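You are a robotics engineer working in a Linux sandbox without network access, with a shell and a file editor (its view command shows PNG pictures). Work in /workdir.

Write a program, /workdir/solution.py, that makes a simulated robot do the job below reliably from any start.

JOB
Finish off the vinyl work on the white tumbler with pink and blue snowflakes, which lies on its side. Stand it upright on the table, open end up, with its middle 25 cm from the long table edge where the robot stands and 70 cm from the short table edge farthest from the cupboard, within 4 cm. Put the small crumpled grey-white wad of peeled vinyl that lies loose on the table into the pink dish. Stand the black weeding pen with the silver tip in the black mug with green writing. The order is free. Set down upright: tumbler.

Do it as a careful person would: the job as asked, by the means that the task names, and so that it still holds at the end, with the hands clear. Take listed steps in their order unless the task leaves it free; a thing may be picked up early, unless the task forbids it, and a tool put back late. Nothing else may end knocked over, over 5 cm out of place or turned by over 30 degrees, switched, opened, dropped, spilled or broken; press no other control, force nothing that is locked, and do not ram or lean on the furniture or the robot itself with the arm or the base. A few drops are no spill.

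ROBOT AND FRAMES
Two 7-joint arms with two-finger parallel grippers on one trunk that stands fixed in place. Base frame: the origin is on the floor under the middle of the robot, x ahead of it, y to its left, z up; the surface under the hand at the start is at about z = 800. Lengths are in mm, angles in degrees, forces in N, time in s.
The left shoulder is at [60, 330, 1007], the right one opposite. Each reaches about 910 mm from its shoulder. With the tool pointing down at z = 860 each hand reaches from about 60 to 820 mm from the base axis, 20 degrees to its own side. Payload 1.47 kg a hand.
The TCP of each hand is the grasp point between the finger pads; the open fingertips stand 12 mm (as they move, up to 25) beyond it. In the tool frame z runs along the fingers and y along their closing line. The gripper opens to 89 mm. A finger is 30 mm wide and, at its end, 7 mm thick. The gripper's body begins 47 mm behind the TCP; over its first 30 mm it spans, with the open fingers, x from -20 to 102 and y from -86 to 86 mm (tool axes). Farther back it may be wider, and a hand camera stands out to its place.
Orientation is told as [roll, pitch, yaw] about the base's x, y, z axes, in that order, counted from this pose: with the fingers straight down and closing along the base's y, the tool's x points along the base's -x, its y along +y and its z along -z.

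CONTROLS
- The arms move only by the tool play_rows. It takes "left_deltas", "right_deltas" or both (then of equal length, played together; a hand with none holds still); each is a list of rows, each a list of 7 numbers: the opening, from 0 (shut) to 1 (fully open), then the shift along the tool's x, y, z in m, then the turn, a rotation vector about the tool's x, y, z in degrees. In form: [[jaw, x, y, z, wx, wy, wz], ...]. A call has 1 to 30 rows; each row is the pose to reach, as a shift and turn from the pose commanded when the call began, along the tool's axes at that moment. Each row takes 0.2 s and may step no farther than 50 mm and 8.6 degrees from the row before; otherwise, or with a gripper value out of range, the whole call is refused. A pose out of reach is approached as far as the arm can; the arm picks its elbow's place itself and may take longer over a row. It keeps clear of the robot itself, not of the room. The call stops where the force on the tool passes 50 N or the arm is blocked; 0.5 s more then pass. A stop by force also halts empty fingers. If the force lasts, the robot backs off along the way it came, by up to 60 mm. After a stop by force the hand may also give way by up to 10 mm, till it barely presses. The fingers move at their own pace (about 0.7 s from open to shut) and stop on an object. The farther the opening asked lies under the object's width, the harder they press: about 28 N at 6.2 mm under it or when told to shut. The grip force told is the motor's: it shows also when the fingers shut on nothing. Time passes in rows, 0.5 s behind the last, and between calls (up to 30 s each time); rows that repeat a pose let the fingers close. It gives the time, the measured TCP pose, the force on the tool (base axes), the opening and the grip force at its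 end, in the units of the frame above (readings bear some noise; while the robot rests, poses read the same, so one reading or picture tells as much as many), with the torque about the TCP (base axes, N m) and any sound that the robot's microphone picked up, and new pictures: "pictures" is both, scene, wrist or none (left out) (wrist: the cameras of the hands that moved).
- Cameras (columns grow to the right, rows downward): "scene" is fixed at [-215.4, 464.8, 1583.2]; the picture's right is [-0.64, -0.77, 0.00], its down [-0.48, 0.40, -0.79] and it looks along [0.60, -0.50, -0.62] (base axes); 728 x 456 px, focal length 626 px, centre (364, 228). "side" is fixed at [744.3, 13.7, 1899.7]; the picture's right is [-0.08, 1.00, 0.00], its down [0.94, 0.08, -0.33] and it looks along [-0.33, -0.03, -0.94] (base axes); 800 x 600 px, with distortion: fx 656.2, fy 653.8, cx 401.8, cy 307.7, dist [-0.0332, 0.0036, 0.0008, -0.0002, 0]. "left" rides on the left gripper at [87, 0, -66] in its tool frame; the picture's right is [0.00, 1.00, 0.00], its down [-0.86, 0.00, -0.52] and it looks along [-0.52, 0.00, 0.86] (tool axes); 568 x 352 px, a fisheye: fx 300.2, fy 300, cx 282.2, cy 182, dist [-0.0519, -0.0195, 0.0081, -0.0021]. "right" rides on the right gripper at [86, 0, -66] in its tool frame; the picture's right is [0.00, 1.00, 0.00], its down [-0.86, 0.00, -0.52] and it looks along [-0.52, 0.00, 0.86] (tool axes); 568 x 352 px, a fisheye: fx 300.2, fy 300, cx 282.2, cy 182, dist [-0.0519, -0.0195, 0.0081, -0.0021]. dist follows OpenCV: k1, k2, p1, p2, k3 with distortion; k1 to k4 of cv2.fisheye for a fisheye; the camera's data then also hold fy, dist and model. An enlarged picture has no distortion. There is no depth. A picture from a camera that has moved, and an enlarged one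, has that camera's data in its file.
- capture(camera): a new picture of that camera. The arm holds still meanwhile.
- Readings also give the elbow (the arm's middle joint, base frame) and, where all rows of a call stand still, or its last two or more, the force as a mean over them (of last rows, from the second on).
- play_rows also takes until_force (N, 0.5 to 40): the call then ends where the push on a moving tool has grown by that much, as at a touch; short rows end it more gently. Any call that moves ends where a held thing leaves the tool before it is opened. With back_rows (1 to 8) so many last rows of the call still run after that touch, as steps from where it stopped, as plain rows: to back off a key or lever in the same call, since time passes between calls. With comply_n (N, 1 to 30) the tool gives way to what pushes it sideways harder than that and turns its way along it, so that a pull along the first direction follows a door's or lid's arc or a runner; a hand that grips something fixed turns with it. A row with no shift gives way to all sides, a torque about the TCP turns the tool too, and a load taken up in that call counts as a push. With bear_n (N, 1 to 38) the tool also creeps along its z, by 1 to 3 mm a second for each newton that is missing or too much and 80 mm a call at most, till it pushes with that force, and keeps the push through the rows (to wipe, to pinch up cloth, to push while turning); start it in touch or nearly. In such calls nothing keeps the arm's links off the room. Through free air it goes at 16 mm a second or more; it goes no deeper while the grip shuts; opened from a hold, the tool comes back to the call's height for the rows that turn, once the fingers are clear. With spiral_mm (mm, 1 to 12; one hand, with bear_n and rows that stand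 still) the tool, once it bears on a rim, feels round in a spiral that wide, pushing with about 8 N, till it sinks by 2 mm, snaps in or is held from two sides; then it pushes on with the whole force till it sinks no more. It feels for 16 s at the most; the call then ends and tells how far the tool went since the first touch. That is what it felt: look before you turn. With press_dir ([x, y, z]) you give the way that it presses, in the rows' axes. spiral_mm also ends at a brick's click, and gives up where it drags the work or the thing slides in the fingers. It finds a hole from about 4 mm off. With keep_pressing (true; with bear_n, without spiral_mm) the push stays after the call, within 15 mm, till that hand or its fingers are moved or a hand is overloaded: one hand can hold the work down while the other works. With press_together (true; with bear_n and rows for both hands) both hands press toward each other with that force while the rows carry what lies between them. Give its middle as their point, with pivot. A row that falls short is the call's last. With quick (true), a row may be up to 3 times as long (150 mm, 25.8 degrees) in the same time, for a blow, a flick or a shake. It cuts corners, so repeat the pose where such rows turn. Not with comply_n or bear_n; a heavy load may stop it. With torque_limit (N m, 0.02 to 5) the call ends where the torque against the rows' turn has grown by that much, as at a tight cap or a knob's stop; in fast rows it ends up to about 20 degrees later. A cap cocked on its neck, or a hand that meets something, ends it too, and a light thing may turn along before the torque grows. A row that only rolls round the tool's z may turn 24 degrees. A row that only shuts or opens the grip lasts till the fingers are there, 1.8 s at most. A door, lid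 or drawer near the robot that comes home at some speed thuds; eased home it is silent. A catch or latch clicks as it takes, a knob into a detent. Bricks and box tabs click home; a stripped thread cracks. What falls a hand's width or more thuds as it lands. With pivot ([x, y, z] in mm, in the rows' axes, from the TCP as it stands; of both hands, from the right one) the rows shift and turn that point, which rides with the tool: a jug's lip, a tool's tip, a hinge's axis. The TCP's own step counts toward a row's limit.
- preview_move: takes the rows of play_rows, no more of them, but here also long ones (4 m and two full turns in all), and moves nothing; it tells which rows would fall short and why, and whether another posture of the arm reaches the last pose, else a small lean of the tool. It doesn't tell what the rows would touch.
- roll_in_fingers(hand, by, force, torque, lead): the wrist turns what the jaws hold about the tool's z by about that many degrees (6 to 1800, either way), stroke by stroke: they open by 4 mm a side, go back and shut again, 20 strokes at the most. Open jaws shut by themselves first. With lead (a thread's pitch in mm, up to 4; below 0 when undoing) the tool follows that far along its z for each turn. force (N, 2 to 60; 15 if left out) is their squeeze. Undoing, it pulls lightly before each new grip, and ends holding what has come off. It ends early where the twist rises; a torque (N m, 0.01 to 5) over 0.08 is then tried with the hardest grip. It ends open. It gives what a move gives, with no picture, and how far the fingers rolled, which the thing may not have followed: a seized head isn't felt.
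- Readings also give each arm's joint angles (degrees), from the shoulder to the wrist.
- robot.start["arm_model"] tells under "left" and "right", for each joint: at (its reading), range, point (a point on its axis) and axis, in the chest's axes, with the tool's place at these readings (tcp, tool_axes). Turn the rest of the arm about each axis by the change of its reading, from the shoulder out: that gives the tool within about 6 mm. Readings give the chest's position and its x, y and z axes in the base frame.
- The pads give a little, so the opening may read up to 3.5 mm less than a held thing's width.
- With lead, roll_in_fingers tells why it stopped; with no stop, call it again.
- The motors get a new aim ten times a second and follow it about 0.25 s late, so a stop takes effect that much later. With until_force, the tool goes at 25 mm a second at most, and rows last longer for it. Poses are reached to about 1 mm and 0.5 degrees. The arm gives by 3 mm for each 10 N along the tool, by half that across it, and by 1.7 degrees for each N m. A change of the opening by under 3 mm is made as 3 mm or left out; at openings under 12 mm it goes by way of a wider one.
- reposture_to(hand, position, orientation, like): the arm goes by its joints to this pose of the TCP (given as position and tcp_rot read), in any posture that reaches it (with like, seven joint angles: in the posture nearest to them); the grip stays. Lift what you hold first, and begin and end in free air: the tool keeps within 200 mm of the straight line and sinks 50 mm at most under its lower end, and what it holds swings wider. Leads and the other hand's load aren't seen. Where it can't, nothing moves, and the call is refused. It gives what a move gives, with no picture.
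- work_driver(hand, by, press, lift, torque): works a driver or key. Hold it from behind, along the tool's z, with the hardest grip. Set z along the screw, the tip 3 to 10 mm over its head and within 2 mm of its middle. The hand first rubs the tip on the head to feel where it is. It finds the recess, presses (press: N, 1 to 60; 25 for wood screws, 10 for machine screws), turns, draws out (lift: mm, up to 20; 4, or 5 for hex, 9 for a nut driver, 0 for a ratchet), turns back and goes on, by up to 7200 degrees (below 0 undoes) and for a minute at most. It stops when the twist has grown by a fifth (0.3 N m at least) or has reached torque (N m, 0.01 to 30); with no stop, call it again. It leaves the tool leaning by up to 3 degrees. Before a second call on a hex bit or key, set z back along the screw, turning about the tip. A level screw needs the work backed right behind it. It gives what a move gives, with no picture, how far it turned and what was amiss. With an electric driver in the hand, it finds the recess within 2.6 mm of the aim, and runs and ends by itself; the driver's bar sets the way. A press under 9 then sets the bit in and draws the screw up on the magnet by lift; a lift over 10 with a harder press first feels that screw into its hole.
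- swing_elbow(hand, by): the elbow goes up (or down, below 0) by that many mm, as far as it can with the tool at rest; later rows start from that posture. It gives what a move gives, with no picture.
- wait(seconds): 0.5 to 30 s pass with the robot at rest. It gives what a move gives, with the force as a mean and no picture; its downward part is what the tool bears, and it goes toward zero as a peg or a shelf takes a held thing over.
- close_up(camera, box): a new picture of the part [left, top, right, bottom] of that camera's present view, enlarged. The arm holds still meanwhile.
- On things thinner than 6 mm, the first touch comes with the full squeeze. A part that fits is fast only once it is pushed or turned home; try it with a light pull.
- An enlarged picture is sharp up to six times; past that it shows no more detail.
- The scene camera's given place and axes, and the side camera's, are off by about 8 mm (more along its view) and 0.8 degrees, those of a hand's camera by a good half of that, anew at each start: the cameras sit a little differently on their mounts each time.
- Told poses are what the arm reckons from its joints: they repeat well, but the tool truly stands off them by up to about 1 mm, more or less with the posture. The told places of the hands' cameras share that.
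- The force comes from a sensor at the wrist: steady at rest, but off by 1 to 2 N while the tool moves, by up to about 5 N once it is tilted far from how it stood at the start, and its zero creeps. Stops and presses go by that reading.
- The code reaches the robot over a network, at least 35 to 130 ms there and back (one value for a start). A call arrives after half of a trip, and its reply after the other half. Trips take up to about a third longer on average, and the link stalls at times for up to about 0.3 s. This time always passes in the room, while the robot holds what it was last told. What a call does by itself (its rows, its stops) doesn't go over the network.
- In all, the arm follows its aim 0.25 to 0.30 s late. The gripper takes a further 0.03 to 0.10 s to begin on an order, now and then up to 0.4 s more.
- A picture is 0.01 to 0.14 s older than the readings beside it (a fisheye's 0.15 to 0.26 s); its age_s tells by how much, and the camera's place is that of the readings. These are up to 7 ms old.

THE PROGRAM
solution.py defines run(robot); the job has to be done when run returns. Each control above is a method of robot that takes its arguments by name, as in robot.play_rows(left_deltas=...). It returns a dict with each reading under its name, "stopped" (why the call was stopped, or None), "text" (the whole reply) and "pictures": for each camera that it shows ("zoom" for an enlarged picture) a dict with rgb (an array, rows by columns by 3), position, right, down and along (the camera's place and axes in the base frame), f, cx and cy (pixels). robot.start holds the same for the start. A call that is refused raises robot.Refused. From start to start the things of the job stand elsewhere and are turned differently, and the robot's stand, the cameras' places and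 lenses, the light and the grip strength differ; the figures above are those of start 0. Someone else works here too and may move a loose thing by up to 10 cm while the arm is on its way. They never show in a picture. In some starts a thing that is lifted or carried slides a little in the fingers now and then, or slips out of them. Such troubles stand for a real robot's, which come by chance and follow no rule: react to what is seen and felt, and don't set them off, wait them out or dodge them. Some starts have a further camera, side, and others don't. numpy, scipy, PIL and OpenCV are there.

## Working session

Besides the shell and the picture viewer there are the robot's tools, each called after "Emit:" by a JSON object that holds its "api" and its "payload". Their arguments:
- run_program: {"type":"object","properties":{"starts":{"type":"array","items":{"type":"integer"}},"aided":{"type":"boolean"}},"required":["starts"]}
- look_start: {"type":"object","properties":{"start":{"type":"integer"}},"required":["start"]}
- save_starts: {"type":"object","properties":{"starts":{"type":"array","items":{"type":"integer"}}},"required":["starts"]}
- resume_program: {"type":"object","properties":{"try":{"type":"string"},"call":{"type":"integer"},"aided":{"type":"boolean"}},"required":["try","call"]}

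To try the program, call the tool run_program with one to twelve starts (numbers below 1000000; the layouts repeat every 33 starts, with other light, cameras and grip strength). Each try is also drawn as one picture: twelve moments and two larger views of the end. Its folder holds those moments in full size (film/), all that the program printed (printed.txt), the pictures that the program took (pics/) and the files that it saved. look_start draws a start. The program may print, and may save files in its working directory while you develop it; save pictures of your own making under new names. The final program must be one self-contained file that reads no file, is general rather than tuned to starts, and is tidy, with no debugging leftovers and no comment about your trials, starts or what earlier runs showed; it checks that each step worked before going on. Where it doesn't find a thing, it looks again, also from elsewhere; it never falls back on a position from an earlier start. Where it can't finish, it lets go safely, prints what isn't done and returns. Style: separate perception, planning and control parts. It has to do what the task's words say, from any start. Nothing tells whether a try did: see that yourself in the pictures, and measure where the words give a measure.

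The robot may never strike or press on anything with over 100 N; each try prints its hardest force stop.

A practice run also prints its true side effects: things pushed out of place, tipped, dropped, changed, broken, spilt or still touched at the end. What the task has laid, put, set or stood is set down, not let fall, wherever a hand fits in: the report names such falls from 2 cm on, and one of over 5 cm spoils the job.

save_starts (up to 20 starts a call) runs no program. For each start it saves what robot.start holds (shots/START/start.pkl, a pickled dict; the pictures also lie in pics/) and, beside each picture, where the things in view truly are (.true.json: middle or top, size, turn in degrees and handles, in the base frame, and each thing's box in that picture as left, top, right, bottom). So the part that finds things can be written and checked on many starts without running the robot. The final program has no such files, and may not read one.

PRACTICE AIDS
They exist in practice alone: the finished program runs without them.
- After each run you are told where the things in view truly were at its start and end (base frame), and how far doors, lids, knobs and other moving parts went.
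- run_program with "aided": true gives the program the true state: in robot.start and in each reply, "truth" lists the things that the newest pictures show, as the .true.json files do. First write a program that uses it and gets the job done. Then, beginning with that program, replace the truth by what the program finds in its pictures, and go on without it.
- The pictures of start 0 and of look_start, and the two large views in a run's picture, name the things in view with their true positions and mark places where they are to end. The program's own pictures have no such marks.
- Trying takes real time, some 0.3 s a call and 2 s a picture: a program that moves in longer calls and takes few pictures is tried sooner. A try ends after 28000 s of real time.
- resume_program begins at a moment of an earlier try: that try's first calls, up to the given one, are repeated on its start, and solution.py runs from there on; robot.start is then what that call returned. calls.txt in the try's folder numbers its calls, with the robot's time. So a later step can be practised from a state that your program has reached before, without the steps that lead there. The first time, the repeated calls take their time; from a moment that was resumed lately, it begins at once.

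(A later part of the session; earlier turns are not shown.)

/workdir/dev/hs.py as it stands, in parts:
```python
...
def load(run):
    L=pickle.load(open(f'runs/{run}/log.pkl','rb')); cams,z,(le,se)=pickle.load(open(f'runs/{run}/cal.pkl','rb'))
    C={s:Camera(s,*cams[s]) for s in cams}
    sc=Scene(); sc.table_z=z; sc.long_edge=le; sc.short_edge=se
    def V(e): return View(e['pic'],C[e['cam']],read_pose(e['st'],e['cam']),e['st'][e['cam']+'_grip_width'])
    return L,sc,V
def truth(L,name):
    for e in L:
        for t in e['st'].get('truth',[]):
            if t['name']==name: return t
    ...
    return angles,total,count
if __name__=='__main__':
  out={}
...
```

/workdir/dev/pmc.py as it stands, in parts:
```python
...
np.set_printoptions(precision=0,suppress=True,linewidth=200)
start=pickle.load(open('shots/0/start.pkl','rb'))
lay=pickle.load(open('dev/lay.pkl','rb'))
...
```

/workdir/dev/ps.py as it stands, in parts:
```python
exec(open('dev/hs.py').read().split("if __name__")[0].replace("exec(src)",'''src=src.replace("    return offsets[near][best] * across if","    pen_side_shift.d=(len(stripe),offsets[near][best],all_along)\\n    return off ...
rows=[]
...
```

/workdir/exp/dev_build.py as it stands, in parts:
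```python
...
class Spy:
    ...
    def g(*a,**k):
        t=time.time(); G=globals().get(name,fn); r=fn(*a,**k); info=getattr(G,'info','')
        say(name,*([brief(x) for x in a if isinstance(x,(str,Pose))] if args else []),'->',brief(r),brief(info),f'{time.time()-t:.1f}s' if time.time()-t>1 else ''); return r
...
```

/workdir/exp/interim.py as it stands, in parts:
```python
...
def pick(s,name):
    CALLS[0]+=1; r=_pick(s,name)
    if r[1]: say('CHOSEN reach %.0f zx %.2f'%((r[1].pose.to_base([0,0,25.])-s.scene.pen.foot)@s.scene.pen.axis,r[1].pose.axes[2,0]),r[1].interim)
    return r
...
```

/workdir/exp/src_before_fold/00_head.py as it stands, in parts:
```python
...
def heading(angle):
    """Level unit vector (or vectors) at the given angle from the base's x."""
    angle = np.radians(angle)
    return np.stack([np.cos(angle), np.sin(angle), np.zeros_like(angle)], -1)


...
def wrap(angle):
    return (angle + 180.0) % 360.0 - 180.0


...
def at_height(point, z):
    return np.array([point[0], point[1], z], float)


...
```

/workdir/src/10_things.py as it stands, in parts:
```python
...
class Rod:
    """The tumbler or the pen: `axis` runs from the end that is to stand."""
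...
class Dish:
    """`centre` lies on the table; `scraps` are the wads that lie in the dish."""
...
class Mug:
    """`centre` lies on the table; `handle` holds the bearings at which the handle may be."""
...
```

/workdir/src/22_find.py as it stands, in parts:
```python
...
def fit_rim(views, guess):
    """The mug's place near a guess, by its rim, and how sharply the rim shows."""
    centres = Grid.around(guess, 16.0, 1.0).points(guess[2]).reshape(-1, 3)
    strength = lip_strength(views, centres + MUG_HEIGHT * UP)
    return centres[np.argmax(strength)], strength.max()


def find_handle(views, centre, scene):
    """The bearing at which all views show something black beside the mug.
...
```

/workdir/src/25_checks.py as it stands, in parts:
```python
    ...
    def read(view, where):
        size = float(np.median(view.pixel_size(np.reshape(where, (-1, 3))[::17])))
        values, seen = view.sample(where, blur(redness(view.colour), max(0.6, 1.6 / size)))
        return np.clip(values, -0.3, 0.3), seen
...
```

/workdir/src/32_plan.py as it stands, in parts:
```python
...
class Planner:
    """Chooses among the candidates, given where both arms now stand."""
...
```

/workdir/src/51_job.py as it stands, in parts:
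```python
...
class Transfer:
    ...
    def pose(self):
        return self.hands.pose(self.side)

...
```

Emit:
{"api": "run_program", "payload": {"starts": [408,410,411,412,417,419,420,423,425,426,427,431]}}

```text
start 408: the program ran to its end; ended at 468 s after 358 calls; force stops 0; side effects: none; picture: runs/056_start408/film.png
truly, at the start (base frame, mm): snowflake tumbler middle [638.0, 113.0, 837.0], turned -111.0 degrees; craft table top [630.0, 100.0, 800.0], turned -90.0 degrees; vinyl wad middle [399.0, 61.0, 806.0], turned 115.0 degrees; scrap dish middle [508.0, -186.0, 815.0], turned 9.0 degrees; weeding pen middle [248.0, -41.0, 807.0], turned -90.0 degrees; steel mug middle [323.0, -191.0, 844.0], turned 1.0 degrees; weeding pen button middle [315.0, -40.0, 806.0], slid to -0.0 (shut 0.0, open 5.0); vinyl wad middle [523.0, -183.0, 811.0], turned 9.0 degrees; vinyl overhang middle [542.0, 151.0, 836.0], its own corners [[537.0, 152.0, 800.0], [537.0, 152.0, 800.0], [546.0, 149.0, 800.0], [546.0, 149.0, 800.0]], 39% lying open; tumbler cradle middle [545.0, -320.0, 821.0], turned -90.0 degrees
truly, at the end (base frame, mm): snowflake tumbler middle [431.0, 250.0, 903.0], turned -178.0 degrees; craft table top [630.0, 100.0, 800.0], turned -90.0 degrees; vinyl wad middle [489.0, -186.0, 810.0], turned 69.0 degrees; scrap dish middle [507.0, -185.0, 815.0], turned 8.0 degrees; weeding pen middle [344.0, -197.0, 876.0], turned -120.0 degrees; steel mug middle [324.0, -192.0, 844.0], turned 0.0 degrees; epoxy cup middle [485.0, 600.0, 831.0], turned -90.0 degrees; resin ball middle [502.0, 429.0, 823.0], turned -90.0 degrees; paint brush middle [545.0, -530.0, 804.0], turned -2.0 degrees; microfibre cloth middle [543.0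, -657.0, 803.0], its own corners [[466.0, -583.0, 803.0], [470.0, -730.0, 805.0], [617.0, -730.0, 804.0], [613.0, -583.0, 803.0]], 100% lying open; vinyl squeegee middle [490.0, -451.0, 805.0], turned -82.0 degrees; epoxy brush middle [465.0, 790.0, 804.0], turned -87.0 degrees; heat gun switch middle [639.0, 685.0, 857.0], turned to -12.0 degrees (shut -12.0, open 12.0); eye bolt middle [550.0, 434.0, 808.0], turned 100.0 degrees; heat gun middle [613.0, 685.0, 827.0], turned -90.0 degrees; weeding pen button middle [354.0, -206.0, 941.0], slid to -0.0 (shut 0.0, open 5.0)
truly, parts that move: weeding pen button slides from 0 (shut) to 5 (open) mm: -0 at the start, -0 to -0 on the way, -0 at the end; UV lamp key slides from 0 (shut) to 2 (open) mm: -0 at the start, -0 to -0 on the way, -0 at the end; heat gun switch turns from -12 (shut) to 12 (open) degrees: -12 at the start, -12 to -12 on the way, -12 at the end; kitchen scale tare button slides from 0 (shut) to 2 (open) mm: -0 at the start, -0 to -0 on the way, -0 at the end; UV lamp tray slides from 0 (shut) to 85 (open) mm: 0 at the start, 0 to 0 on the way, 0 at the end
Setback: the fingers did not close on the wad
Setback: the tumbler slipped out of the fingers
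Setback: the tumbler slipped out of the fingers
Done: put the wad of vinyl into the pink dish
Done: stand the weeding pen in the black mug
Done: stand the tumbler upright at its place

start 410: the program ran to its end; ended at 762 s after 439 calls; force stops 0; side effects: none; picture: runs/056_start410/film.png
truly, at the start (base frame, mm): snowflake tumbler middle [638.0, 113.0, 837.0], turned -112.0 degrees; craft table top [630.0, 100.0, 800.0], turned -90.0 degrees; vinyl wad middle [319.0, 120.0, 806.0], turned -16.0 degrees; scrap dish middle [467.0, -94.0, 815.0], turned -1.0 degrees; weeding pen middle [248.0, -41.0, 807.0], turned -90.0 degrees; steel mug middle [232.0, -199.0, 844.0], turned -56.0 degrees; vinyl wad middle [482.0, -94.0, 811.0], turned -1.0 degrees; vinyl overhang middle [542.0, 151.0, 836.0], its own corners [[537.0, 152.0, 800.0], [538.0, 152.0, 800.0], [546.0, 149.0, 800.0], [546.0, 149.0, 800.0]], 39% lying open; tumbler cradle middle [545.0, -320.0, 821.0], turned -90.0 degrees
truly, at the end (base frame, mm): snowflake tumbler middle [432.0, 249.0, 902.0], turned -172.0 degrees; craft table top [630.0, 100.0, 800.0], turned -90.0 degrees; vinyl wad middle [448.0, -96.0, 810.0], turned -123.0 degrees; scrap dish middle [467.0, -94.0, 815.0], turned -1.0 degrees; weeding pen middle [273.0, -115.0, 805.0], turned 99.0 degrees; steel mug middle [232.0, -199.0, 844.0], turned -56.0 degrees; epoxy cup middle [485.0, 600.0, 831.0], turned -90.0 degrees; resin ball middle [502.0, 429.0, 823.0], turned -90.0 degrees; paint brush middle [545.0, -530.0, 804.0], turned -2.0 degrees; microfibre cloth middle [543.0, -658.0, 803.0], its own corners [[466.0, -583.0, 803.0], [470.0, -730.0, 805.0], [617.0, -730.0, 804.0], [613.0,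 -583.0, 803.0]], 100% lying open; vinyl squeegee middle [490.0, -451.0, 805.0], turned -82.0 degrees; epoxy brush middle [465.0, 790.0, 804.0], turned -87.0 degrees; heat gun switch middle [639.0, 685.0, 857.0], turned to -12.0 degrees (shut -12.0, open 12.0); eye bolt middle [550.0, 434.0, 808.0], turned 100.0 degrees; heat gun middle [613.0, 685.0, 827.0], turned -90.0 degrees
truly, parts that move: UV lamp key slides from 0 (shut) to 2 (open) mm: -0 at the start, -0 to -0 on the way, -0 at the end; heat gun switch turns from -12 (shut) to 12 (open) degrees: -12 at the start, -12 to -12 on the way, -12 at the end; weeding pen button slides from 0 (shut) to 5 (open) mm: -0 at the start, -0 to -0 on the way, -0 at the end; kitchen scale tare button slides from 0 (shut) to 2 (open) mm: -0 at the start, -0 to -0 on the way, -0 at the end
Setback: the wad slipped out of the fingers
Setback: the fingers did not close on the pen
Setback: no hand can take the pen where it is
Setback: no hand can take the pen where it is
Setback: no hand can take the pen where it is
Setback: the tumbler slipped out of the fingers
Setback: the tumbler slipped out of the fingers
Setback: the tumbler slipped out of the fingers
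Setback: no hand can take the pen where it is
Setback: no hand can take the pen where it is
Setback: no hand can take the pen where it is
Setback: no hand can take the pen where it is
Setback: no hand can take the pen where it is
Setback: no hand can take the pen where it is
Setback: no hand can take the pen where it is
Setback: no hand can take the pen where it is
Done: put the wad of vinyl into the pink dish
NOT done: stand the weeding pen in the black mug
Done: stand the tumbler upright at its place

start 411: the program ran to its end; ended at 427 s after 297 calls; force stops 1, the hardest at 50 N; side effects: none; picture: runs/056_start411/film.png
truly, at the start (base frame, mm): snowflake tumbler middle [688.0, 63.0, 837.0], turned -112.0 degrees; craft table top [680.0, 50.0, 800.0], turned -90.0 degrees; vinyl wad middle [534.0, 43.0, 806.0], turned -169.0 degrees; scrap dish middle [488.0, -134.0, 815.0], turned -85.0 degrees; weeding pen middle [298.0, -91.0, 807.0], turned -90.0 degrees; steel mug middle [332.0, -220.0, 844.0], turned 31.0 degrees; vinyl overhang middle [592.0, 101.0, 836.0], its own corners [[587.0, 102.0, 800.0], [588.0, 102.0, 800.0], [596.0, 99.0, 800.0], [596.0, 99.0, 800.0]], 39% lying open; vinyl wad middle [490.0, -149.0, 811.0], turned -85.0 degrees; long vinyl strip middle [653.0, 49.0, 812.0], its own corners [[694.0, 20.0, 826.0], [600.0, 85.0, 802.0], [604.0, 89.0, 801.0], [695.0, 21.0, 821.0]], 100% lying open; resin ball middle [552.0, 379.0, 823.0], turned -90.0 degrees
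truly, at the end (base frame, mm): snowflake tumbler middle [482.0, 201.0, 903.0], turned -44.0 degrees; craft table top [680.0, 50.0, 800.0], turned -90.0 degrees; vinyl wad middle [486.0, -120.0, 810.0], turned -157.0 degrees; scrap dish middle [488.0, -134.0, 815.0], turned -85.0 degrees; weeding pen middle [294.0, -222.0, 875.0], turned -116.0 degrees; steel mug middle [330.0, -220.0, 844.0], turned 33.0 degrees; epoxy cup middle [535.0, 550.0, 831.0], turned -90.0 degrees; epoxy brush middle [515.0, 740.0, 804.0], turned -87.0 degrees; vinyl squeegee middle [540.0, -501.0, 805.0], turned -82.0 degrees; paint brush middle [595.0, -580.0, 804.0], turned -2.0 degrees; weeding pen button middle [284.0, -229.0, 941.0], slid to -0.0 (shut 0.0, open 5.0); microfibre cloth middle [593.0, -708.0, 803.0], its own corners [[516.0, -633.0, 803.0], [520.0, -780.0, 805.0], [667.0, -780.0, 804.0], [663.0, -633.0, 803.0]], 100% lying open; resin ball middle [552.0, 379.0, 823.0], turned -90.0 degrees
truly, parts that move: heat gun switch turns from -12 (shut) to 12 (open) degrees: -12 at the start, -12 to -12 on the way, -12 at the end; weeding pen button slides from 0 (shut) to 5 (open) mm: -0 at the start, -0 to -0 on the way, -0 at the end; kitchen scale tare button slides from 0 (shut) to 2 (open) mm: -0 at the start, -0 to -0 on the way, -0 at the end
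Setback: the fingers did not close on the wad
Setback: the pen slipped out of the fingers
Done: put the wad of vinyl into the pink dish
Done: stand the weeding pen in the black mug
Done: stand the tumbler upright at its place

start 412: the program ran to its end; ended at 312 s after 207 calls; force stops 0; side effects: none; picture: runs/056_start412/film.png
truly, at the start (base frame, mm): snowflake tumbler middle [688.0, 113.0, 837.0], turned -112.0 degrees; craft table top [680.0, 100.0, 800.0], turned -90.0 degrees; vinyl wad middle [416.0, -9.0, 806.0], turned -23.0 degrees; scrap dish middle [581.0, -162.0, 815.0], turned -151.0 degrees; weeding pen middle [298.0, -41.0, 807.0], turned -90.0 degrees; steel mug middle [393.0, -186.0, 844.0], turned -36.0 degrees; weeding pen button middle [365.0, -40.0, 806.0], slid to -0.0 (shut 0.0, open 5.0); vinyl wad middle [568.0, -170.0, 811.0], turned -151.0 degrees; vinyl overhang middle [592.0, 151.0, 836.0], its own corners [[587.0, 152.0, 800.0], [588.0, 152.0, 800.0], [596.0, 149.0, 800.0], [596.0, 149.0, 800.0]], 39% lying open; tumbler cradle middle [595.0, -320.0, 821.0], turned -90.0 degrees
truly, at the end (base frame, mm): snowflake tumbler middle [481.0, 249.0, 903.0], turned -30.0 degrees; craft table top [680.0, 100.0, 800.0], turned -90.0 degrees; vinyl wad middle [592.0, -162.0, 810.0], turned -74.0 degrees; scrap dish middle [581.0, -162.0, 815.0], turned -151.0 degrees; weeding pen middle [376.0, -189.0, 875.0], turned 155.0 degrees; steel mug middle [392.0, -187.0, 844.0], turned -35.0 degrees; epoxy cup middle [535.0, 600.0, 831.0], turned -90.0 degrees; resin ball middle [552.0, 429.0, 823.0], turned -90.0 degrees; vinyl squeegee middle [540.0, -451.0, 805.0], turned -82.0 degrees; epoxy brush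 middle [515.0, 790.0, 804.0], turned -87.0 degrees; paint brush middle [595.0, -530.0, 804.0], turned -2.0 degrees; microfibre cloth middle [593.0, -658.0, 803.0], its own corners [[516.0, -583.0, 803.0], [520.0, -730.0, 805.0], [667.0, -730.0, 804.0], [663.0, -583.0, 803.0]], 100% lying open; eye bolt middle [600.0, 434.0, 808.0], turned 100.0 degrees
truly, parts that move: weeding pen button slides from 0 (shut) to 5 (open) mm: -0 at the start, -0 to -0 on the way, -0 at the end; heat gun switch turns from -12 (shut) to 12 (open) degrees: -12 at the start, -12 to -12 on the way, -12 at the end; kitchen scale tare button slides from 0 (shut) to 2 (open) mm: -0 at the start, -0 to -0 on the way, -0 at the end; UV lamp key slides from 0 (shut) to 2 (open) mm: -0 at the start, -0 to -0 on the way, -0 at the end
Done: put the wad of vinyl into the pink dish
Done: stand the weeding pen in the black mug
Done: stand the tumbler upright at its place

start 417: the program ran to its end; ended at 423 s after 338 calls; force stops 0; side effects: none; picture: runs/056_start417/film.png
truly, at the start (base frame, mm): snowflake tumbler middle [638.0, 113.0, 837.0], turned -111.0 degrees; craft table top [630.0, 100.0, 800.0], turned -90.0 degrees; vinyl wad middle [377.0, 70.0, 806.0], turned 173.0 degrees; scrap dish middle [545.0, -89.0, 815.0], turned -7.0 degrees; weeding pen middle [248.0, -41.0, 807.0], turned -90.0 degrees; steel mug middle [222.0, -196.0, 844.0], turned -18.0 degrees; vinyl overhang middle [542.0, 151.0, 836.0], its own corners [[537.0, 152.0, 800.0], [537.0, 152.0, 800.0], [546.0, 149.0, 800.0], [546.0, 149.0, 800.0]], 39% lying open; vinyl wad middle [560.0, -91.0, 811.0], turned -8.0 degrees; resin ball middle [502.0, 429.0, 823.0], turned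 -90.0 degrees; tumbler cradle middle [545.0, -320.0, 821.0], turned -90.0 degrees
truly, at the end (base frame, mm): snowflake tumbler middle [432.0, 250.0, 903.0], turned -1.0 degrees; craft table top [630.0, 100.0, 800.0], turned -90.0 degrees; vinyl wad middle [531.0, -89.0, 810.0], turned -135.0 degrees; scrap dish middle [545.0, -89.0, 815.0], turned -7.0 degrees; weeding pen middle [243.0, -208.0, 876.0], turned -119.0 degrees; steel mug middle [224.0, -198.0, 844.0], turned -18.0 degrees; epoxy cup middle [485.0, 600.0, 831.0], turned -90.0 degrees; resin ball middle [502.0, 429.0, 823.0], turned -90.0 degrees; paint brush middle [545.0, -530.0, 804.0], turned -2.0 degrees; microfibre cloth middle [543.0, -657.0, 803.0], its own corners [[466.0, -583.0, 803.0], [470.0, -730.0, 805.0], [617.0, -730.0, 804.0], [613.0, -583.0, 803.0]], 100% lying open; vinyl squeegee middle [490.0, -451.0, 805.0], turned -82.0 degrees; epoxy brush middle [465.0, 790.0, 804.0], turned -87.0 degrees; heat gun switch middle [639.0, 685.0, 857.0], turned to -12.0 degrees (shut -12.0, open 12.0); eye bolt middle [550.0, 434.0, 808.0], turned 100.0 degrees; heat gun middle [613.0, 685.0, 827.0], turned -90.0 degrees; weeding pen button middle [250.0, -219.0, 941.0], slid to -0.0 (shut 0.0, open 5.0)
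truly, parts that move: UV lamp key slides from 0 (shut) to 2 (open) mm: -0 at the start, -0 to -0 on the way, -0 at the end; heat gun switch turns from -12 (shut) to 12 (open) degrees: -12 at the start, -12 to -12 on the way, -12 at the end; weeding pen button slides from 0 (shut) to 5 (open) mm: -0 at the start, -0 to -0 on the way, -0 at the end; kitchen scale tare button slides from 0 (shut) to 2 (open) mm: -0 at the start, -0 to -0 on the way, -0 at the end
Done: put the wad of vinyl into the pink dish
Done: stand the weeding pen in the black mug
Done: stand the tumbler upright at its place

start 419: the program ran to its end; ended at 514 s after 389 calls; force stops 1, the hardest at 50 N; side effects: none; picture: runs/056_start419/film.png
truly, at the start (base frame, mm): snowflake tumbler middle [638.0, 163.0, 837.0], turned -111.0 degrees; craft table top [630.0, 150.0, 800.0], turned -90.0 degrees; vinyl wad middle [498.0, 139.0, 806.0], turned -122.0 degrees; scrap dish middle [504.0, -113.0, 815.0], turned 23.0 degrees; weeding pen middle [248.0, 9.0, 807.0], turned -90.0 degrees; steel mug middle [259.0, -162.0, 844.0], turned 143.0 degrees; vinyl overhang middle [542.0, 201.0, 836.0], its own corners [[537.0, 202.0, 800.0], [537.0, 202.0, 800.0], [546.0, 199.0, 800.0], [546.0, 199.0, 800.0]], 39% lying open; weeding pen button middle [315.0, 10.0, 806.0], slid to -0.0 (shut 0.0, open 5.0); vinyl wad middle [518.0, -107.0, 811.0], turned 23.0 degrees; resin ball middle [502.0, 479.0, 823.0], turned -90.0 degrees; tumbler cradle middle [545.0, -270.0, 821.0], turned -90.0 degrees; eye bolt middle [550.0, 484.0, 808.0], turned 100.0 degrees; resin ball middle [620.0, 473.0, 826.0], turned -90.0 degrees
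truly, at the end (base frame, mm): snowflake tumbler middle [430.0, 301.0, 903.0], turned 38.0 degrees; craft table top [630.0, 150.0, 800.0], turned -90.0 degrees; vinyl wad middle [494.0, -120.0, 810.0], turned -100.0 degrees; scrap dish middle [504.0, -113.0, 815.0], turned 23.0 degrees; weeding pen middle [218.0, -187.0, 875.0], turned -26.0 degrees; steel mug middle [257.0, -163.0, 844.0], turned 143.0 degrees; epoxy cup middle [485.0, 650.0, 831.0], turned -90.0 degrees; resin ball middle [502.0, 479.0, 823.0], turned -90.0 degrees; microfibre cloth middle [543.0, -607.0, 803.0], its own corners [[466.0, -533.0, 803.0], [470.0, -680.0, 805.0], [617.0, -680.0, 804.0], [613.0, -533.0, 803.0]], 100% lying open; short vinyl strip middle [395.0, 302.0, 872.0], its own corners [[400.0, 280.0, 817.0], [399.0, 321.0, 928.0], [400.0, 323.0, 928.0], [398.0, 284.0, 815.0]], 22% lying open; eye bolt middle [550.0, 484.0, 808.0], turned 100.0 degrees; paint brush middle [545.0, -480.0, 804.0], turned -2.0 degrees; vinyl squeegee middle [490.0, -401.0, 805.0], turned -82.0 degrees; epoxy brush middle [465.0, 840.0, 804.0], turned -87.0 degrees; heat gun switch middle [639.0, 735.0, 857.0], turned to -12.0 degrees (shut -12.0, open 12.0); resin ball middle [620.0, 473.0, 826.0], turned -90.0 degrees
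truly, parts that move: weeding pen button slides from 0 (shut) to 5 (open) mm: -0 at the start, -0 to -0 on the way, -0 at the end; UV lamp key slides from 0 (shut) to 2 (open) mm: -0 at the start, -0 to -0 on the way, -0 at the end; heat gun switch turns from -12 (shut) to 12 (open) degrees: -12 at the start, -12 to -12 on the way, -12 at the end; kitchen scale tare button slides from 0 (shut) to 2 (open) mm: -0 at the start, -0 to -0 on the way, -0 at the end
Setback: the fingers did not close on the pen
Setback: the fingers did not close on the pen
Setback: the tumbler slipped out of the fingers
Setback: the tumbler slipped out of the fingers
Done: put the wad of vinyl into the pink dish
Done: stand the weeding pen in the black mug
Done: stand the tumbler upright at its place

start 420: the program ran to its end; ended at 325 s after 219 calls; force stops 0; side effects: none; picture: runs/056_start420/film.png
truly, at the start (base frame, mm): snowflake tumbler middle [638.0, 113.0, 837.0], turned -112.0 degrees; craft table top [630.0, 100.0, 800.0], turned -90.0 degrees; vinyl wad middle [279.0, 255.0, 806.0], turned 153.0 degrees; scrap dish middle [573.0, -74.0, 815.0], turned -137.0 degrees; weeding pen middle [248.0, -41.0, 807.0], turned -90.0 degrees; steel mug middle [336.0, -250.0, 844.0], turned -168.0 degrees; vinyl overhang middle [542.0, 151.0, 836.0], its own corners [[537.0, 152.0, 800.0], [538.0, 152.0, 800.0], [546.0, 149.0, 800.0], [546.0, 149.0, 800.0]], 39% lying open; vinyl wad middle [562.0, -84.0, 811.0], turned -137.0 degrees; tumbler cradle middle [545.0, -320.0, 821.0], turned -90.0 degrees
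truly, at the end (base frame, mm): snowflake tumbler middle [430.0, 253.0, 903.0], turned 1.0 degrees; craft table top [630.0, 100.0, 800.0], turned -90.0 degrees; vinyl wad middle [580.0, -66.0, 810.0], turned 113.0 degrees; scrap dish middle [573.0, -74.0, 815.0], turned -137.0 degrees; weeding pen middle [345.0, -295.0, 876.0], turned -140.0 degrees; steel mug middle [336.0, -251.0, 844.0], turned -168.0 degrees; epoxy cup middle [485.0, 600.0, 831.0], turned -90.0 degrees; weeding pen button middle [349.0, -308.0, 942.0], slid to -0.0 (shut 0.0, open 5.0); resin ball middle [502.0, 429.0, 823.0], turned -90.0 degrees; paint brush middle [545.0, -530.0, 804.0], turned -2.0 degrees; microfibre cloth middle [543.0, -658.0, 803.0], its own corners [[466.0, -583.0, 803.0], [470.0, -730.0, 805.0], [617.0, -730.0, 804.0], [613.0, -583.0, 803.0]], 100% lying open; vinyl squeegee middle [490.0, -451.0, 805.0], turned -82.0 degrees; epoxy brush middle [465.0, 790.0, 804.0], turned -87.0 degrees; heat gun switch middle [639.0, 685.0, 857.0], turned to -12.0 degrees (shut -12.0, open 12.0); eye bolt middle [550.0, 434.0, 808.0], turned 100.0 degrees; heat gun middle [613.0, 685.0, 827.0], turned -90.0 degrees
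truly, parts that move: UV lamp key slides from 0 (shut) to 2 (open) mm: -0 at the start, -0 to -0 on the way, -0 at the end; heat gun switch turns from -12 (shut) to 12 (open) degrees: -12 at the start, -12 to -12 on the way, -12 at the end; weeding pen button slides from 0 (shut) to 5 (open) mm: -0 at the start, -0 to -0 on the way, -0 at the end; kitchen scale tare button slides from 0 (shut) to 2 (open) mm: -0 at the start, -0 to -0 on the way, -0 at the end
Done: put the wad of vinyl into the pink dish
Done: stand the weeding pen in the black mug
Done: stand the tumbler upright at its place

start 423: the program ran to its end; ended at 414 s after 293 calls; force stops 0; side effects: none; picture: runs/056_start423/film.png
truly, at the start (base frame, mm): snowflake tumbler middle [688.0, 163.0, 837.0], turned -112.0 degrees; craft table top [680.0, 150.0, 800.0], turned -90.0 degrees; vinyl wad middle [296.0, -60.0, 806.0], turned -163.0 degrees; scrap dish middle [425.0, 115.0, 815.0], turned -67.0 degrees; weeding pen middle [298.0, 9.0, 807.0], turned -90.0 degrees; steel mug middle [422.0, -236.0, 844.0], turned -59.0 degrees; epoxy cup middle [535.0, 650.0, 831.0], turned -90.0 degrees; resin ball middle [552.0, 479.0, 823.0], turned -90.0 degrees; vinyl wad middle [431.0, 101.0, 811.0], turned -67.0 degrees; epoxy brush middle [515.0, 840.0, 804.0], turned -87.0 degrees; tumbler cradle middle [595.0, -270.0, 821.0], turned -90.0 degrees
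truly, at the end (base frame, mm): snowflake tumbler middle [482.0, 297.0, 903.0], turned -16.0 degrees; craft table top [680.0, 150.0, 800.0], turned -90.0 degrees; vinyl wad middle [416.0, 127.0, 810.0], turned -150.0 degrees; scrap dish middle [425.0, 115.0, 815.0], turned -67.0 degrees; weeding pen middle [460.0, -252.0, 876.0], turned -98.0 degrees; steel mug middle [426.0, -238.0, 844.0], turned -61.0 degrees; epoxy cup middle [535.0, 650.0, 831.0], turned -90.0 degrees; resin ball middle [552.0, 479.0, 823.0], turned -90.0 degrees; short vinyl strip middle [464.0, 327.0, 872.0], its own corners [[448.0, 310.0, 817.0], [481.0, 334.0, 929.0], [486.0, 334.0, 927.0], [450.0, 315.0, 815.0]], 28% lying open; weeding pen button middle [470.0, -259.0, 942.0], slid to -0.0 (shut 0.0, open 5.0); microfibre cloth middle [593.0, -608.0, 803.0], its own corners [[516.0, -533.0, 803.0], [520.0, -680.0, 805.0], [667.0, -680.0, 804.0], [663.0, -533.0, 803.0]], 100% lying open; long vinyl strip middle [512.0, 315.0, 877.0], its own corners [[519.0, 299.0, 925.0], [502.0, 329.0, 814.0], [498.0, 331.0, 816.0], [518.0, 304.0, 927.0]], 22% lying open; eye bolt middle [600.0, 484.0, 808.0], turned 100.0 degrees; paint brush middle [595.0, -480.0, 804.0], turned -2.0 degrees; vinyl squeegee middle [540.0, -401.0, 805.0], turned -82.0 degrees; epoxy brush middle [515.0, 840.0, 804.0], turned -87.0 degrees
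truly, parts that move: weeding pen button slides from 0 (shut) to 5 (open) mm: -0 at the start, -0 to -0 on the way, -0 at the end; heat gun switch turns from -12 (shut) to 12 (open) degrees: -12 at the start, -12 to -12 on the way, -12 at the end; kitchen scale tare button slides from 0 (shut) to 2 (open) mm: -0 at the start, -0 to -0 on the way, -0 at the end; epoxy hardener pump slides from 0 (shut) to 16 (open) mm: -0 at the start, -0 to -0 on the way, -0 at the end; UV lamp key slides from 0 (shut) to 2 (open) mm: -0 at the start, -0 to -0 on the way, -0 at the end
Done: put the wad of vinyl into the pink dish
Done: stand the weeding pen in the black mug
Done: stand the tumbler upright at its place

start 425: the program ran to its end; ended at 323 s after 223 calls; force stops 0; side effects: none; picture: runs/056_start425/film.png
truly, at the start (base frame, mm): snowflake tumbler middle [638.0, 63.0, 837.0], turned -112.0 degrees; craft table top [630.0, 50.0, 800.0], turned -90.0 degrees; vinyl wad middle [504.0, -34.0, 806.0], turned -165.0 degrees; scrap dish middle [390.0, 14.0, 815.0], turned 119.0 degrees; weeding pen middle [248.0, -91.0, 807.0], turned -90.0 degrees; steel mug middle [349.0, -305.0, 844.0], turned 74.0 degrees; weeding pen button middle [315.0, -90.0, 806.0], slid to -0.0 (shut 0.0, open 5.0); vinyl overhang middle [542.0, 101.0, 836.0], its own corners [[537.0, 102.0, 800.0], [538.0, 102.0, 800.0], [546.0, 99.0, 800.0], [546.0, 99.0, 800.0]], 39% lying open; vinyl wad middle [382.0, 27.0, 811.0], turned 119.0 degrees; resin ball middle [502.0, 379.0, 823.0], turned -90.0 degrees
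truly, at the end (base frame, mm): snowflake tumbler middle [428.0, 201.0, 903.0], turned -16.0 degrees; craft table top [630.0, 50.0, 800.0], turned -90.0 degrees; vinyl wad middle [394.0, 4.0, 810.0], turned -172.0 degrees; scrap dish middle [390.0, 14.0, 815.0], turned 119.0 degrees; weeding pen middle [355.0, -321.0, 876.0], turned -147.0 degrees; steel mug middle [350.0, -305.0, 844.0], turned 74.0 degrees; weeding pen button middle [364.0, -330.0, 941.0], slid to -0.0 (shut 0.0, open 5.0); epoxy cup middle [485.0, 550.0, 831.0], turned -90.0 degrees; vinyl squeegee middle [490.0, -501.0, 805.0], turned -82.0 degrees; epoxy brush middle [465.0, 740.0, 804.0], turned -87.0 degrees; paint brush middle [545.0, -580.0, 804.0], turned -2.0 degrees; microfibre cloth middle [543.0, -708.0, 803.0], its own corners [[466.0, -633.0, 803.0], [470.0, -780.0, 805.0], [617.0, -780.0, 804.0], [613.0, -633.0, 803.0]], 100% lying open; heat gun switch middle [639.0, 635.0, 857.0], turned to -12.0 degrees (shut -12.0, open 12.0); resin ball middle [502.0, 379.0, 823.0], turned -90.0 degrees; heat gun middle [613.0, 635.0, 827.0], turned -90.0 degrees; eye bolt middle [550.0, 384.0, 808.0], turned 100.0 degrees
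truly, parts that move: weeding pen button slides from 0 (shut) to 5 (open) mm: -0 at the start, -0 to -0 on the way, -0 at the end; heat gun switch turns from -12 (shut) to 12 (open) degrees: -12 at the start, -12 to -12 on the way, -12 at the end; kitchen scale tare button slides from 0 (shut) to 2 (open) mm: -0 at the start, -0 to -0 on the way, -0 at the end
Done: put the wad of vinyl into the pink dish
Done: stand the weeding pen in the black mug
Done: stand the tumbler upright at its place

start 426: the program ran to its end; ended at 340 s after 236 calls; force stops 0; side effects: none; picture: runs/056_start426/film.png
truly, at the start (base frame, mm): snowflake tumbler middle [638.0, 13.0, 837.0], turned -112.0 degrees; craft table top [630.0, 0.0, 800.0], turned -90.0 degrees; vinyl wad middle [335.0, 35.0, 806.0], turned 157.0 degrees; scrap dish middle [400.0, -99.0, 815.0], turned 34.0 degrees; weeding pen middle [248.0, -141.0, 807.0], turned -90.0 degrees; steel mug middle [382.0, -265.0, 844.0], turned -71.0 degrees; vinyl overhang middle [542.0, 51.0, 836.0], its own corners [[537.0, 52.0, 800.0], [538.0, 52.0, 800.0], [546.0, 49.0, 800.0], [546.0, 49.0, 800.0]], 39% lying open; vinyl wad middle [412.0, -91.0, 811.0], turned 34.0 degrees; weeding pen button middle [315.0, -140.0, 806.0], slid to -0.0 (shut 0.0, open 5.0); resin ball middle [502.0, 329.0, 823.0], turned -90.0 degrees
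truly, at the end (base frame, mm): snowflake tumbler middle [429.0, 153.0, 903.0], turned -89.0 degrees; craft table top [630.0, 0.0, 800.0], turned -90.0 degrees; vinyl wad middle [386.0, -108.0, 810.0], turned 109.0 degrees; scrap dish middle [400.0, -99.0, 815.0], turned 34.0 degrees; weeding pen middle [397.0, -294.0, 875.0], turned -75.0 degrees; steel mug middle [383.0, -268.0, 844.0], turned -72.0 degrees; epoxy cup middle [485.0, 500.0, 831.0], turned -90.0 degrees; weeding pen button middle [400.0, -306.0, 941.0], slid to -0.0 (shut 0.0, open 5.0); epoxy brush middle [465.0, 690.0, 804.0], turned -87.0 degrees; vinyl squeegee middle [490.0, -551.0, 805.0], turned -82.0 degrees; paint brush middle [545.0, -630.0, 804.0], turned -2.0 degrees; heat gun switch middle [639.0, 585.0, 857.0], turned to -12.0 degrees (shut -12.0, open 12.0); heat gun middle [613.0, 585.0, 827.0], turned -90.0 degrees; tumbler cradle middle [545.0, -420.0, 821.0], turned -90.0 degrees; microfibre cloth middle [543.0, -758.0, 803.0], its own corners [[466.0, -683.0, 803.0], [470.0, -830.0, 805.0], [616.0, -830.0, 804.0], [613.0, -683.0, 803.0]], 100% lying open; size label middle [695.0, -462.0, 950.0], turned 0.0 degrees
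truly, parts that move: weeding pen button slides from 0 (shut) to 5 (open) mm: -0 at the start, -0 to -0 on the way, -0 at the end; heat gun switch turns from -12 (shut) to 12 (open) degrees: -12 at the start, -12 to -12 on the way, -12 at the end; turner arbor turns from 0 (shut) to 360 (open) degrees: 0 at the start, 0 to 0 on the way, 0 at the end
Setback: the fingers did not close on the pen
Done: put the wad of vinyl into the pink dish
Done: stand the weeding pen in the black mug
Done: stand the tumbler upright at its place

start 427: the program ran to its end; ended at 335 s after 231 calls; force stops 0; side effects: none; picture: runs/056_start427/film.png
truly, at the start (base frame, mm): snowflake tumbler middle [688.0, 163.0, 837.0], turned -112.0 degrees; craft table top [680.0, 150.0, 800.0], turned -90.0 degrees; vinyl wad middle [409.0, 62.0, 806.0], turned 12.0 degrees; scrap dish middle [588.0, -124.0, 815.0], turned 169.0 degrees; weeding pen middle [298.0, 9.0, 807.0], turned -90.0 degrees; steel mug middle [409.0, -244.0, 844.0], turned 16.0 degrees; weeding pen button middle [365.0, 10.0, 806.0], slid to -0.0 (shut 0.0, open 5.0); vinyl overhang middle [592.0, 201.0, 836.0], its own corners [[588.0, 202.0, 800.0], [588.0, 202.0, 800.0], [596.0, 199.0, 800.0], [596.0, 199.0, 800.0]], 39% lying open; vinyl wad middle [573.0, -121.0, 811.0], turned 169.0 degrees
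truly, at the end (base frame, mm): snowflake tumbler middle [477.0, 299.0, 903.0], turned -16.0 degrees; craft table top [680.0, 150.0, 800.0], turned -90.0 degrees; vinyl wad middle [600.0, -124.0, 810.0], turned 18.0 degrees; scrap dish middle [588.0, -124.0, 815.0], turned 169.0 degrees; weeding pen middle [432.0, -234.0, 875.0], turned -75.0 degrees; steel mug middle [409.0, -244.0, 844.0], turned 16.0 degrees; epoxy cup middle [535.0, 650.0, 831.0], turned -90.0 degrees; short vinyl strip middle [459.0, 328.0, 872.0], its own corners [[443.0, 311.0, 817.0], [476.0, 336.0, 929.0], [481.0, 336.0, 927.0], [445.0, 316.0, 815.0]], 25% lying open; resin ball middle [552.0, 479.0, 823.0], turned -90.0 degrees; microfibre cloth middle [593.0, -608.0, 803.0], its own corners [[516.0, -533.0, 803.0], [520.0, -680.0, 805.0], [667.0, -680.0, 804.0], [663.0, -533.0, 803.0]], 100% lying open; long vinyl strip middle [507.0, 317.0, 876.0], its own corners [[514.0, 300.0, 925.0], [497.0, 330.0, 814.0], [492.0, 332.0, 815.0], [514.0, 306.0, 926.0]], 21% lying open; weeding pen button middle [446.0, -237.0, 941.0], slid to -0.0 (shut 0.0, open 5.0); eye bolt middle [600.0, 484.0, 808.0], turned 100.0 degrees; paint brush middle [595.0, -480.0, 804.0], turned -2.0 degrees; vinyl squeegee middle [540.0, -401.0, 805.0], turned -82.0 degrees; epoxy brush middle [515.0, 840.0, 804.0], turned -87.0 degrees
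truly, parts that move: weeding pen button slides from 0 (shut) to 5 (open) mm: -0 at the start, -0 to -0 on the way, -0 at the end; UV lamp key slides from 0 (shut) to 2 (open) mm: -0 at the start, -0 to -0 on the way, -0 at the end; heat gun switch turns from -12 (shut) to 12 (open) degrees: -12 at the start, -12 to -12 on the way, -12 at the end; kitchen scale tare button slides from 0 (shut) to 2 (open) mm: -0 at the start, -0 to -0 on the way, -0 at the end
Setback: the wad is no longer where it was
Done: put the wad of vinyl into the pink dish
Done: stand the weeding pen in the black mug
Done: stand the tumbler upright at its place

start 431: the program ran to its end; ended at 360 s after 248 calls; force stops 0; side effects: none; picture: runs/056_start431/film.png
truly, at the start (base frame, mm): snowflake tumbler middle [688.0, 163.0, 837.0], turned -111.0 degrees; vinyl wad middle [580.0, 58.0, 806.0], turned -123.0 degrees; scrap dish middle [529.0, -63.0, 815.0], turned 117.0 degrees; weeding pen middle [298.0, 9.0, 807.0], turned -90.0 degrees; steel mug middle [310.0, -161.0, 844.0], turned 38.0 degrees; vinyl wad middle [522.0, -50.0, 811.0], turned 117.0 degrees; tumbler cradle middle [595.0, -270.0, 821.0], turned -90.0 degrees; vinyl overhang middle [592.0, 201.0, 836.0], its own corners [[587.0, 202.0, 800.0], [587.0, 202.0, 800.0], [596.0, 199.0, 800.0], [596.0, 199.0, 800.0]], 39% lying open
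truly, at the end (base frame, mm): snowflake tumbler middle [480.0, 296.0, 903.0], turned 1.0 degrees; craft table top [680.0, 150.0, 800.0], turned -90.0 degrees; vinyl wad middle [533.0, -70.0, 810.0], turned 172.0 degrees; scrap dish middle [529.0, -63.0, 815.0], turned 117.0 degrees; weeding pen middle [330.0, -157.0, 876.0], turned -91.0 degrees; steel mug middle [313.0, -162.0, 844.0], turned 39.0 degrees; epoxy cup middle [535.0, 650.0, 831.0], turned -90.0 degrees; resin ball middle [552.0, 479.0, 823.0], turned -90.0 degrees; long vinyl strip middle [503.0, 323.0, 876.0], its own corners [[515.0, 309.0, 925.0], [489.0, 332.0, 814.0], [484.0, 333.0, 815.0], [513.0, 314.0, 926.0]], 22% lying open; microfibre cloth middle [593.0, -607.0, 803.0], its own corners [[516.0, -533.0, 803.0], [520.0, -680.0, 805.0], [667.0, -680.0, 804.0], [663.0, -533.0, 803.0]], 100% lying open; eye bolt middle [600.0, 484.0, 808.0], turned 100.0 degrees; paint brush middle [595.0, -480.0, 804.0], turned -2.0 degrees; vinyl squeegee middle [540.0, -401.0, 805.0], turned -82.0 degrees; epoxy brush middle [515.0, 840.0, 804.0], turned -87.0 degrees
truly, parts that move: weeding pen button slides from 0 (shut) to 5 (open) mm: -0 at the start, -0 to -0 on the way, -0 at the end; UV lamp key slides from 0 (shut) to 2 (open) mm: -0 at the start, -0 to -0 on the way, -0 at the end; heat gun switch turns from -12 (shut) to 12 (open) degrees: -12 at the start, -12 to -12 on the way, -12 at the end; kitchen scale tare button slides from 0 (shut) to 2 (open) mm: -0 at the start, -0 to -0 on the way, -0 at the end
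Setback: the fingers did not close on the pen
Done: put the wad of vinyl into the pink dish
Done: stand the weeding pen in the black mug
Done: stand the tumbler upright at its place
```

```bash
cd /workdir; awk '/VIEW 28 right take/,/VIEW 30/' runs/054_start204/trace.txt | sed -E 's/ bler\[[^]]*\][-0-9\/]*//; s/ wad\[[^]]*\][-0-9\/]*//g; s/ dish\[[^]]*\][-0-9\/]*//; s/ mug\[[^]]*\][-0-9\/]*//' | cut -c1-150 | head -18; cat > dev/nc.py <<'E'
import glob,re
for f in sorted(glob.glob('runs/0[3-5]*/trace.txt')):
    T=open(f).read().split('\n')
    for i,l in enumerate(T):
        if 'did not close on the pen' in l:
            j=max(k for k in range(i) if ' take ' in T[k] and T[k].startswith('VIEW'))
            a=re.search(r' pen(\S+)',T[j]); b=next((m for m in (re.search(r' pen(\[\S+)',x) for x in T[i:] if x.startswith('VIEW')) if m),None)
            w=[re.search(r' w (\S+) (\S+)',x).groups()+('L' if 'left the tool' in x else '',) for x in T[j:i] if x.startswith('  #') and ' w ' in x][4:-1]
            print(f[5:17],a and a.group(1),'->',b and b.group(1),' '.join(f'{p}/{q}{r}' for p,q,r in w))
E
python3 dev/nc.py
```

```text
VIEW 28 right take pen[248,-41,807]-90/90
find_pen -> Rod[251.  -40.  804.2] b0 z0.00  
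confirm pen -> [-0. -1.  0.]  
  # 127 169.9 play r 1 [286.0, -41.1, 888.8] F [-0.1, 0.3, 0.1] w 36.3 0.1 
  # 128 172.9 play r 8 [284.9, -40.6, 830.0] F [-0.1, 0.2, -0.2] w 36.3 0.0 
  # 129 175.8 play r 24 [285.4, -40.3, 824.5] F [-0.1, 0.3, 0.4] w 36.3 0.1 stopped in row 11 (right hand): the force on the tool changed by as much a
lower_to_touch right P[285.5 -40.6 824.6] x-1 z0 t0 -> -0.129  4.0s
  # 130 176.6 play r 1 [285.2, -40.4, 826.3] F [-0.3, 0.2, 0.0] w 36.3 0.1 
  # 131 177.7 play r 1 [285.1, -40.5, 826.2] F [-0.3, 0.3, -0.1] w 19.1 0.0 
  # 132 179.0 play r 1 [285.1, -40.5, 826.2] F [-0.2, 0.3, 0.0] w 15.1 0.0 
  # 133 179.8 play r 1 [285.1, -40.5, 826.2] F [-0.4, 0.2, 0.0] w 12.4 0.0 
  # 134 181.2 play r 1 [285.1, -40.5, 826.2] F [-0.4, 0.1, 0.0] w 8.8 0.2 
  # 135 182.4 play r 1 [285.1, -40.5, 826.2] F [-0.4, 0.1, -0.2] w 4.0 0.1 
  # 136 183.7 play r 3 [285.1, -40.5, 826.2] F [-0.4, 0.2, 0.0] w 8.0 0.0 
  # 137 185.1 play r 3 [285.1, -40.5, 826.2] F [-0.3, 0.2, -0.2] w 0.0 23.0 
  # 138 186.7 play r 3 [285.1, -40.5, 826.2] F [-0.3, 0.2, 0.0] w 35.9 0.1 
  # 139 188.3 play r 5 [286.5, -40.5, 890.0] F [-0.2, 0.2, 0.0] w 35.9 0.2 
SETBACK Setback('the fingers did not close on the pen')
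032_start39/ [248,-41,807]-90/90 -> [249,-106,805]98/90 18.3/0.1 15.7/0.1 11.6/0.1 8.1/0.1 4.9/0.1 8.1/0.0 0.0/17.5 36.0/0.1
032_start41/ [298,-41,807]-90/90 -> [298,-51,805]89/90 18.7/0.1 15.6/0.0 13.3/1.9L 35.7/0.0
046_start5/t [248,-41,807]-90/90 -> [248,-52,805]89/90 19.7/0.0 15.7/0.1 12.8/1.7L 36.5/0.1
046_start74/ [298,-41,807]-90/90 -> [298,-52,805]89/90 18.7/0.0 16.1/0.0 12.0/0.0L 36.0/0.1
049_start216 [248,-41,807]-90/90 -> [248,-51,805]89/90 18.8/0.1 15.9/0.1 12.8/1.8L 35.7/0.0
054_start204 [248,-41,807]-90/90 -> [261,-140,808]-69/90 19.1/0.0 15.1/0.0 12.4/0.0 8.8/0.2 4.0/0.1 8.0/0.0 0.0/23.0 35.9/0.1
```

```bash
cd /workdir; cat > dev/pn3.py <<'E'
exec(open('dev/hs.py').read().split("if __name__")[0])
import json,os
from PIL import Image
np.set_printoptions(precision=0,suppress=True,linewidth=200)
start=pickle.load(open('shots/0/start.pkl','rb'))
def spans(h):
    h=np.sort(h); cut=np.flatnonzero(np.diff(h)>4); return ' '.join(f'{int(a)}..{int(b)}' for a,b in zip(np.r_[h[0],h[cut+1]],np.r_[h[cut],h[-1]]))
for run in('048_start212','049_start219'):
    L,sc,V=load(run); m=truth(L,'steel mug'); n=next(i for i,e in enumerate(L) if 'sweep' not in e['tag']); views=[V(e) for e in L[:n]]
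    c=at_height(np.array(m['centre'])-16.5*heading(m['yaw']-90.),sc.table_z); c,_=fit_rim(views,c)
    pn=truth(L,'weeding pen'); a=heading(pn['yaw']+90.); sc.pen=Rod(np.array(pn['centre'])-a*65,a,137.,6.)
    h=find_handle(views,c,sc); print(run,c,'true',wrap(m['yaw']-105),'|',spans(h))
    sc.dish=Dish(at_height(truth(L,'scrap dish')['centre'],800.))
    a=heading(9.); sc.pen=Rod(c+[31,75,6]-a*68.5,a,137.,6.)
    for name,hh in(('set',h),('true',np.array([m['yaw']-105.])),('far side',h[np.abs(h)>115])):
        sc.mug=Mug(c,hh); s,g=Planner(start,sc).pick('pen'); print('  ',name,s,g and (g.pose.p,round(g.pose.axes[2,0],2),g.interim))
E
python3 dev/pn3.py
```

```text
048_start212 [ 248. -191.  800.] true -161.0 | -180..-108 12..44 100..176
   set None None
   true right (array([ 319., -109.,  828.]), np.float64(-0.1), False)
   far side None None
049_start219 [ 228. -179.  802.] true -123.0 | -180..-92 32..44 84..176
   set None None
   true right (array([300., -98., 830.]), np.float64(-0.1), False)
   far side None None
```

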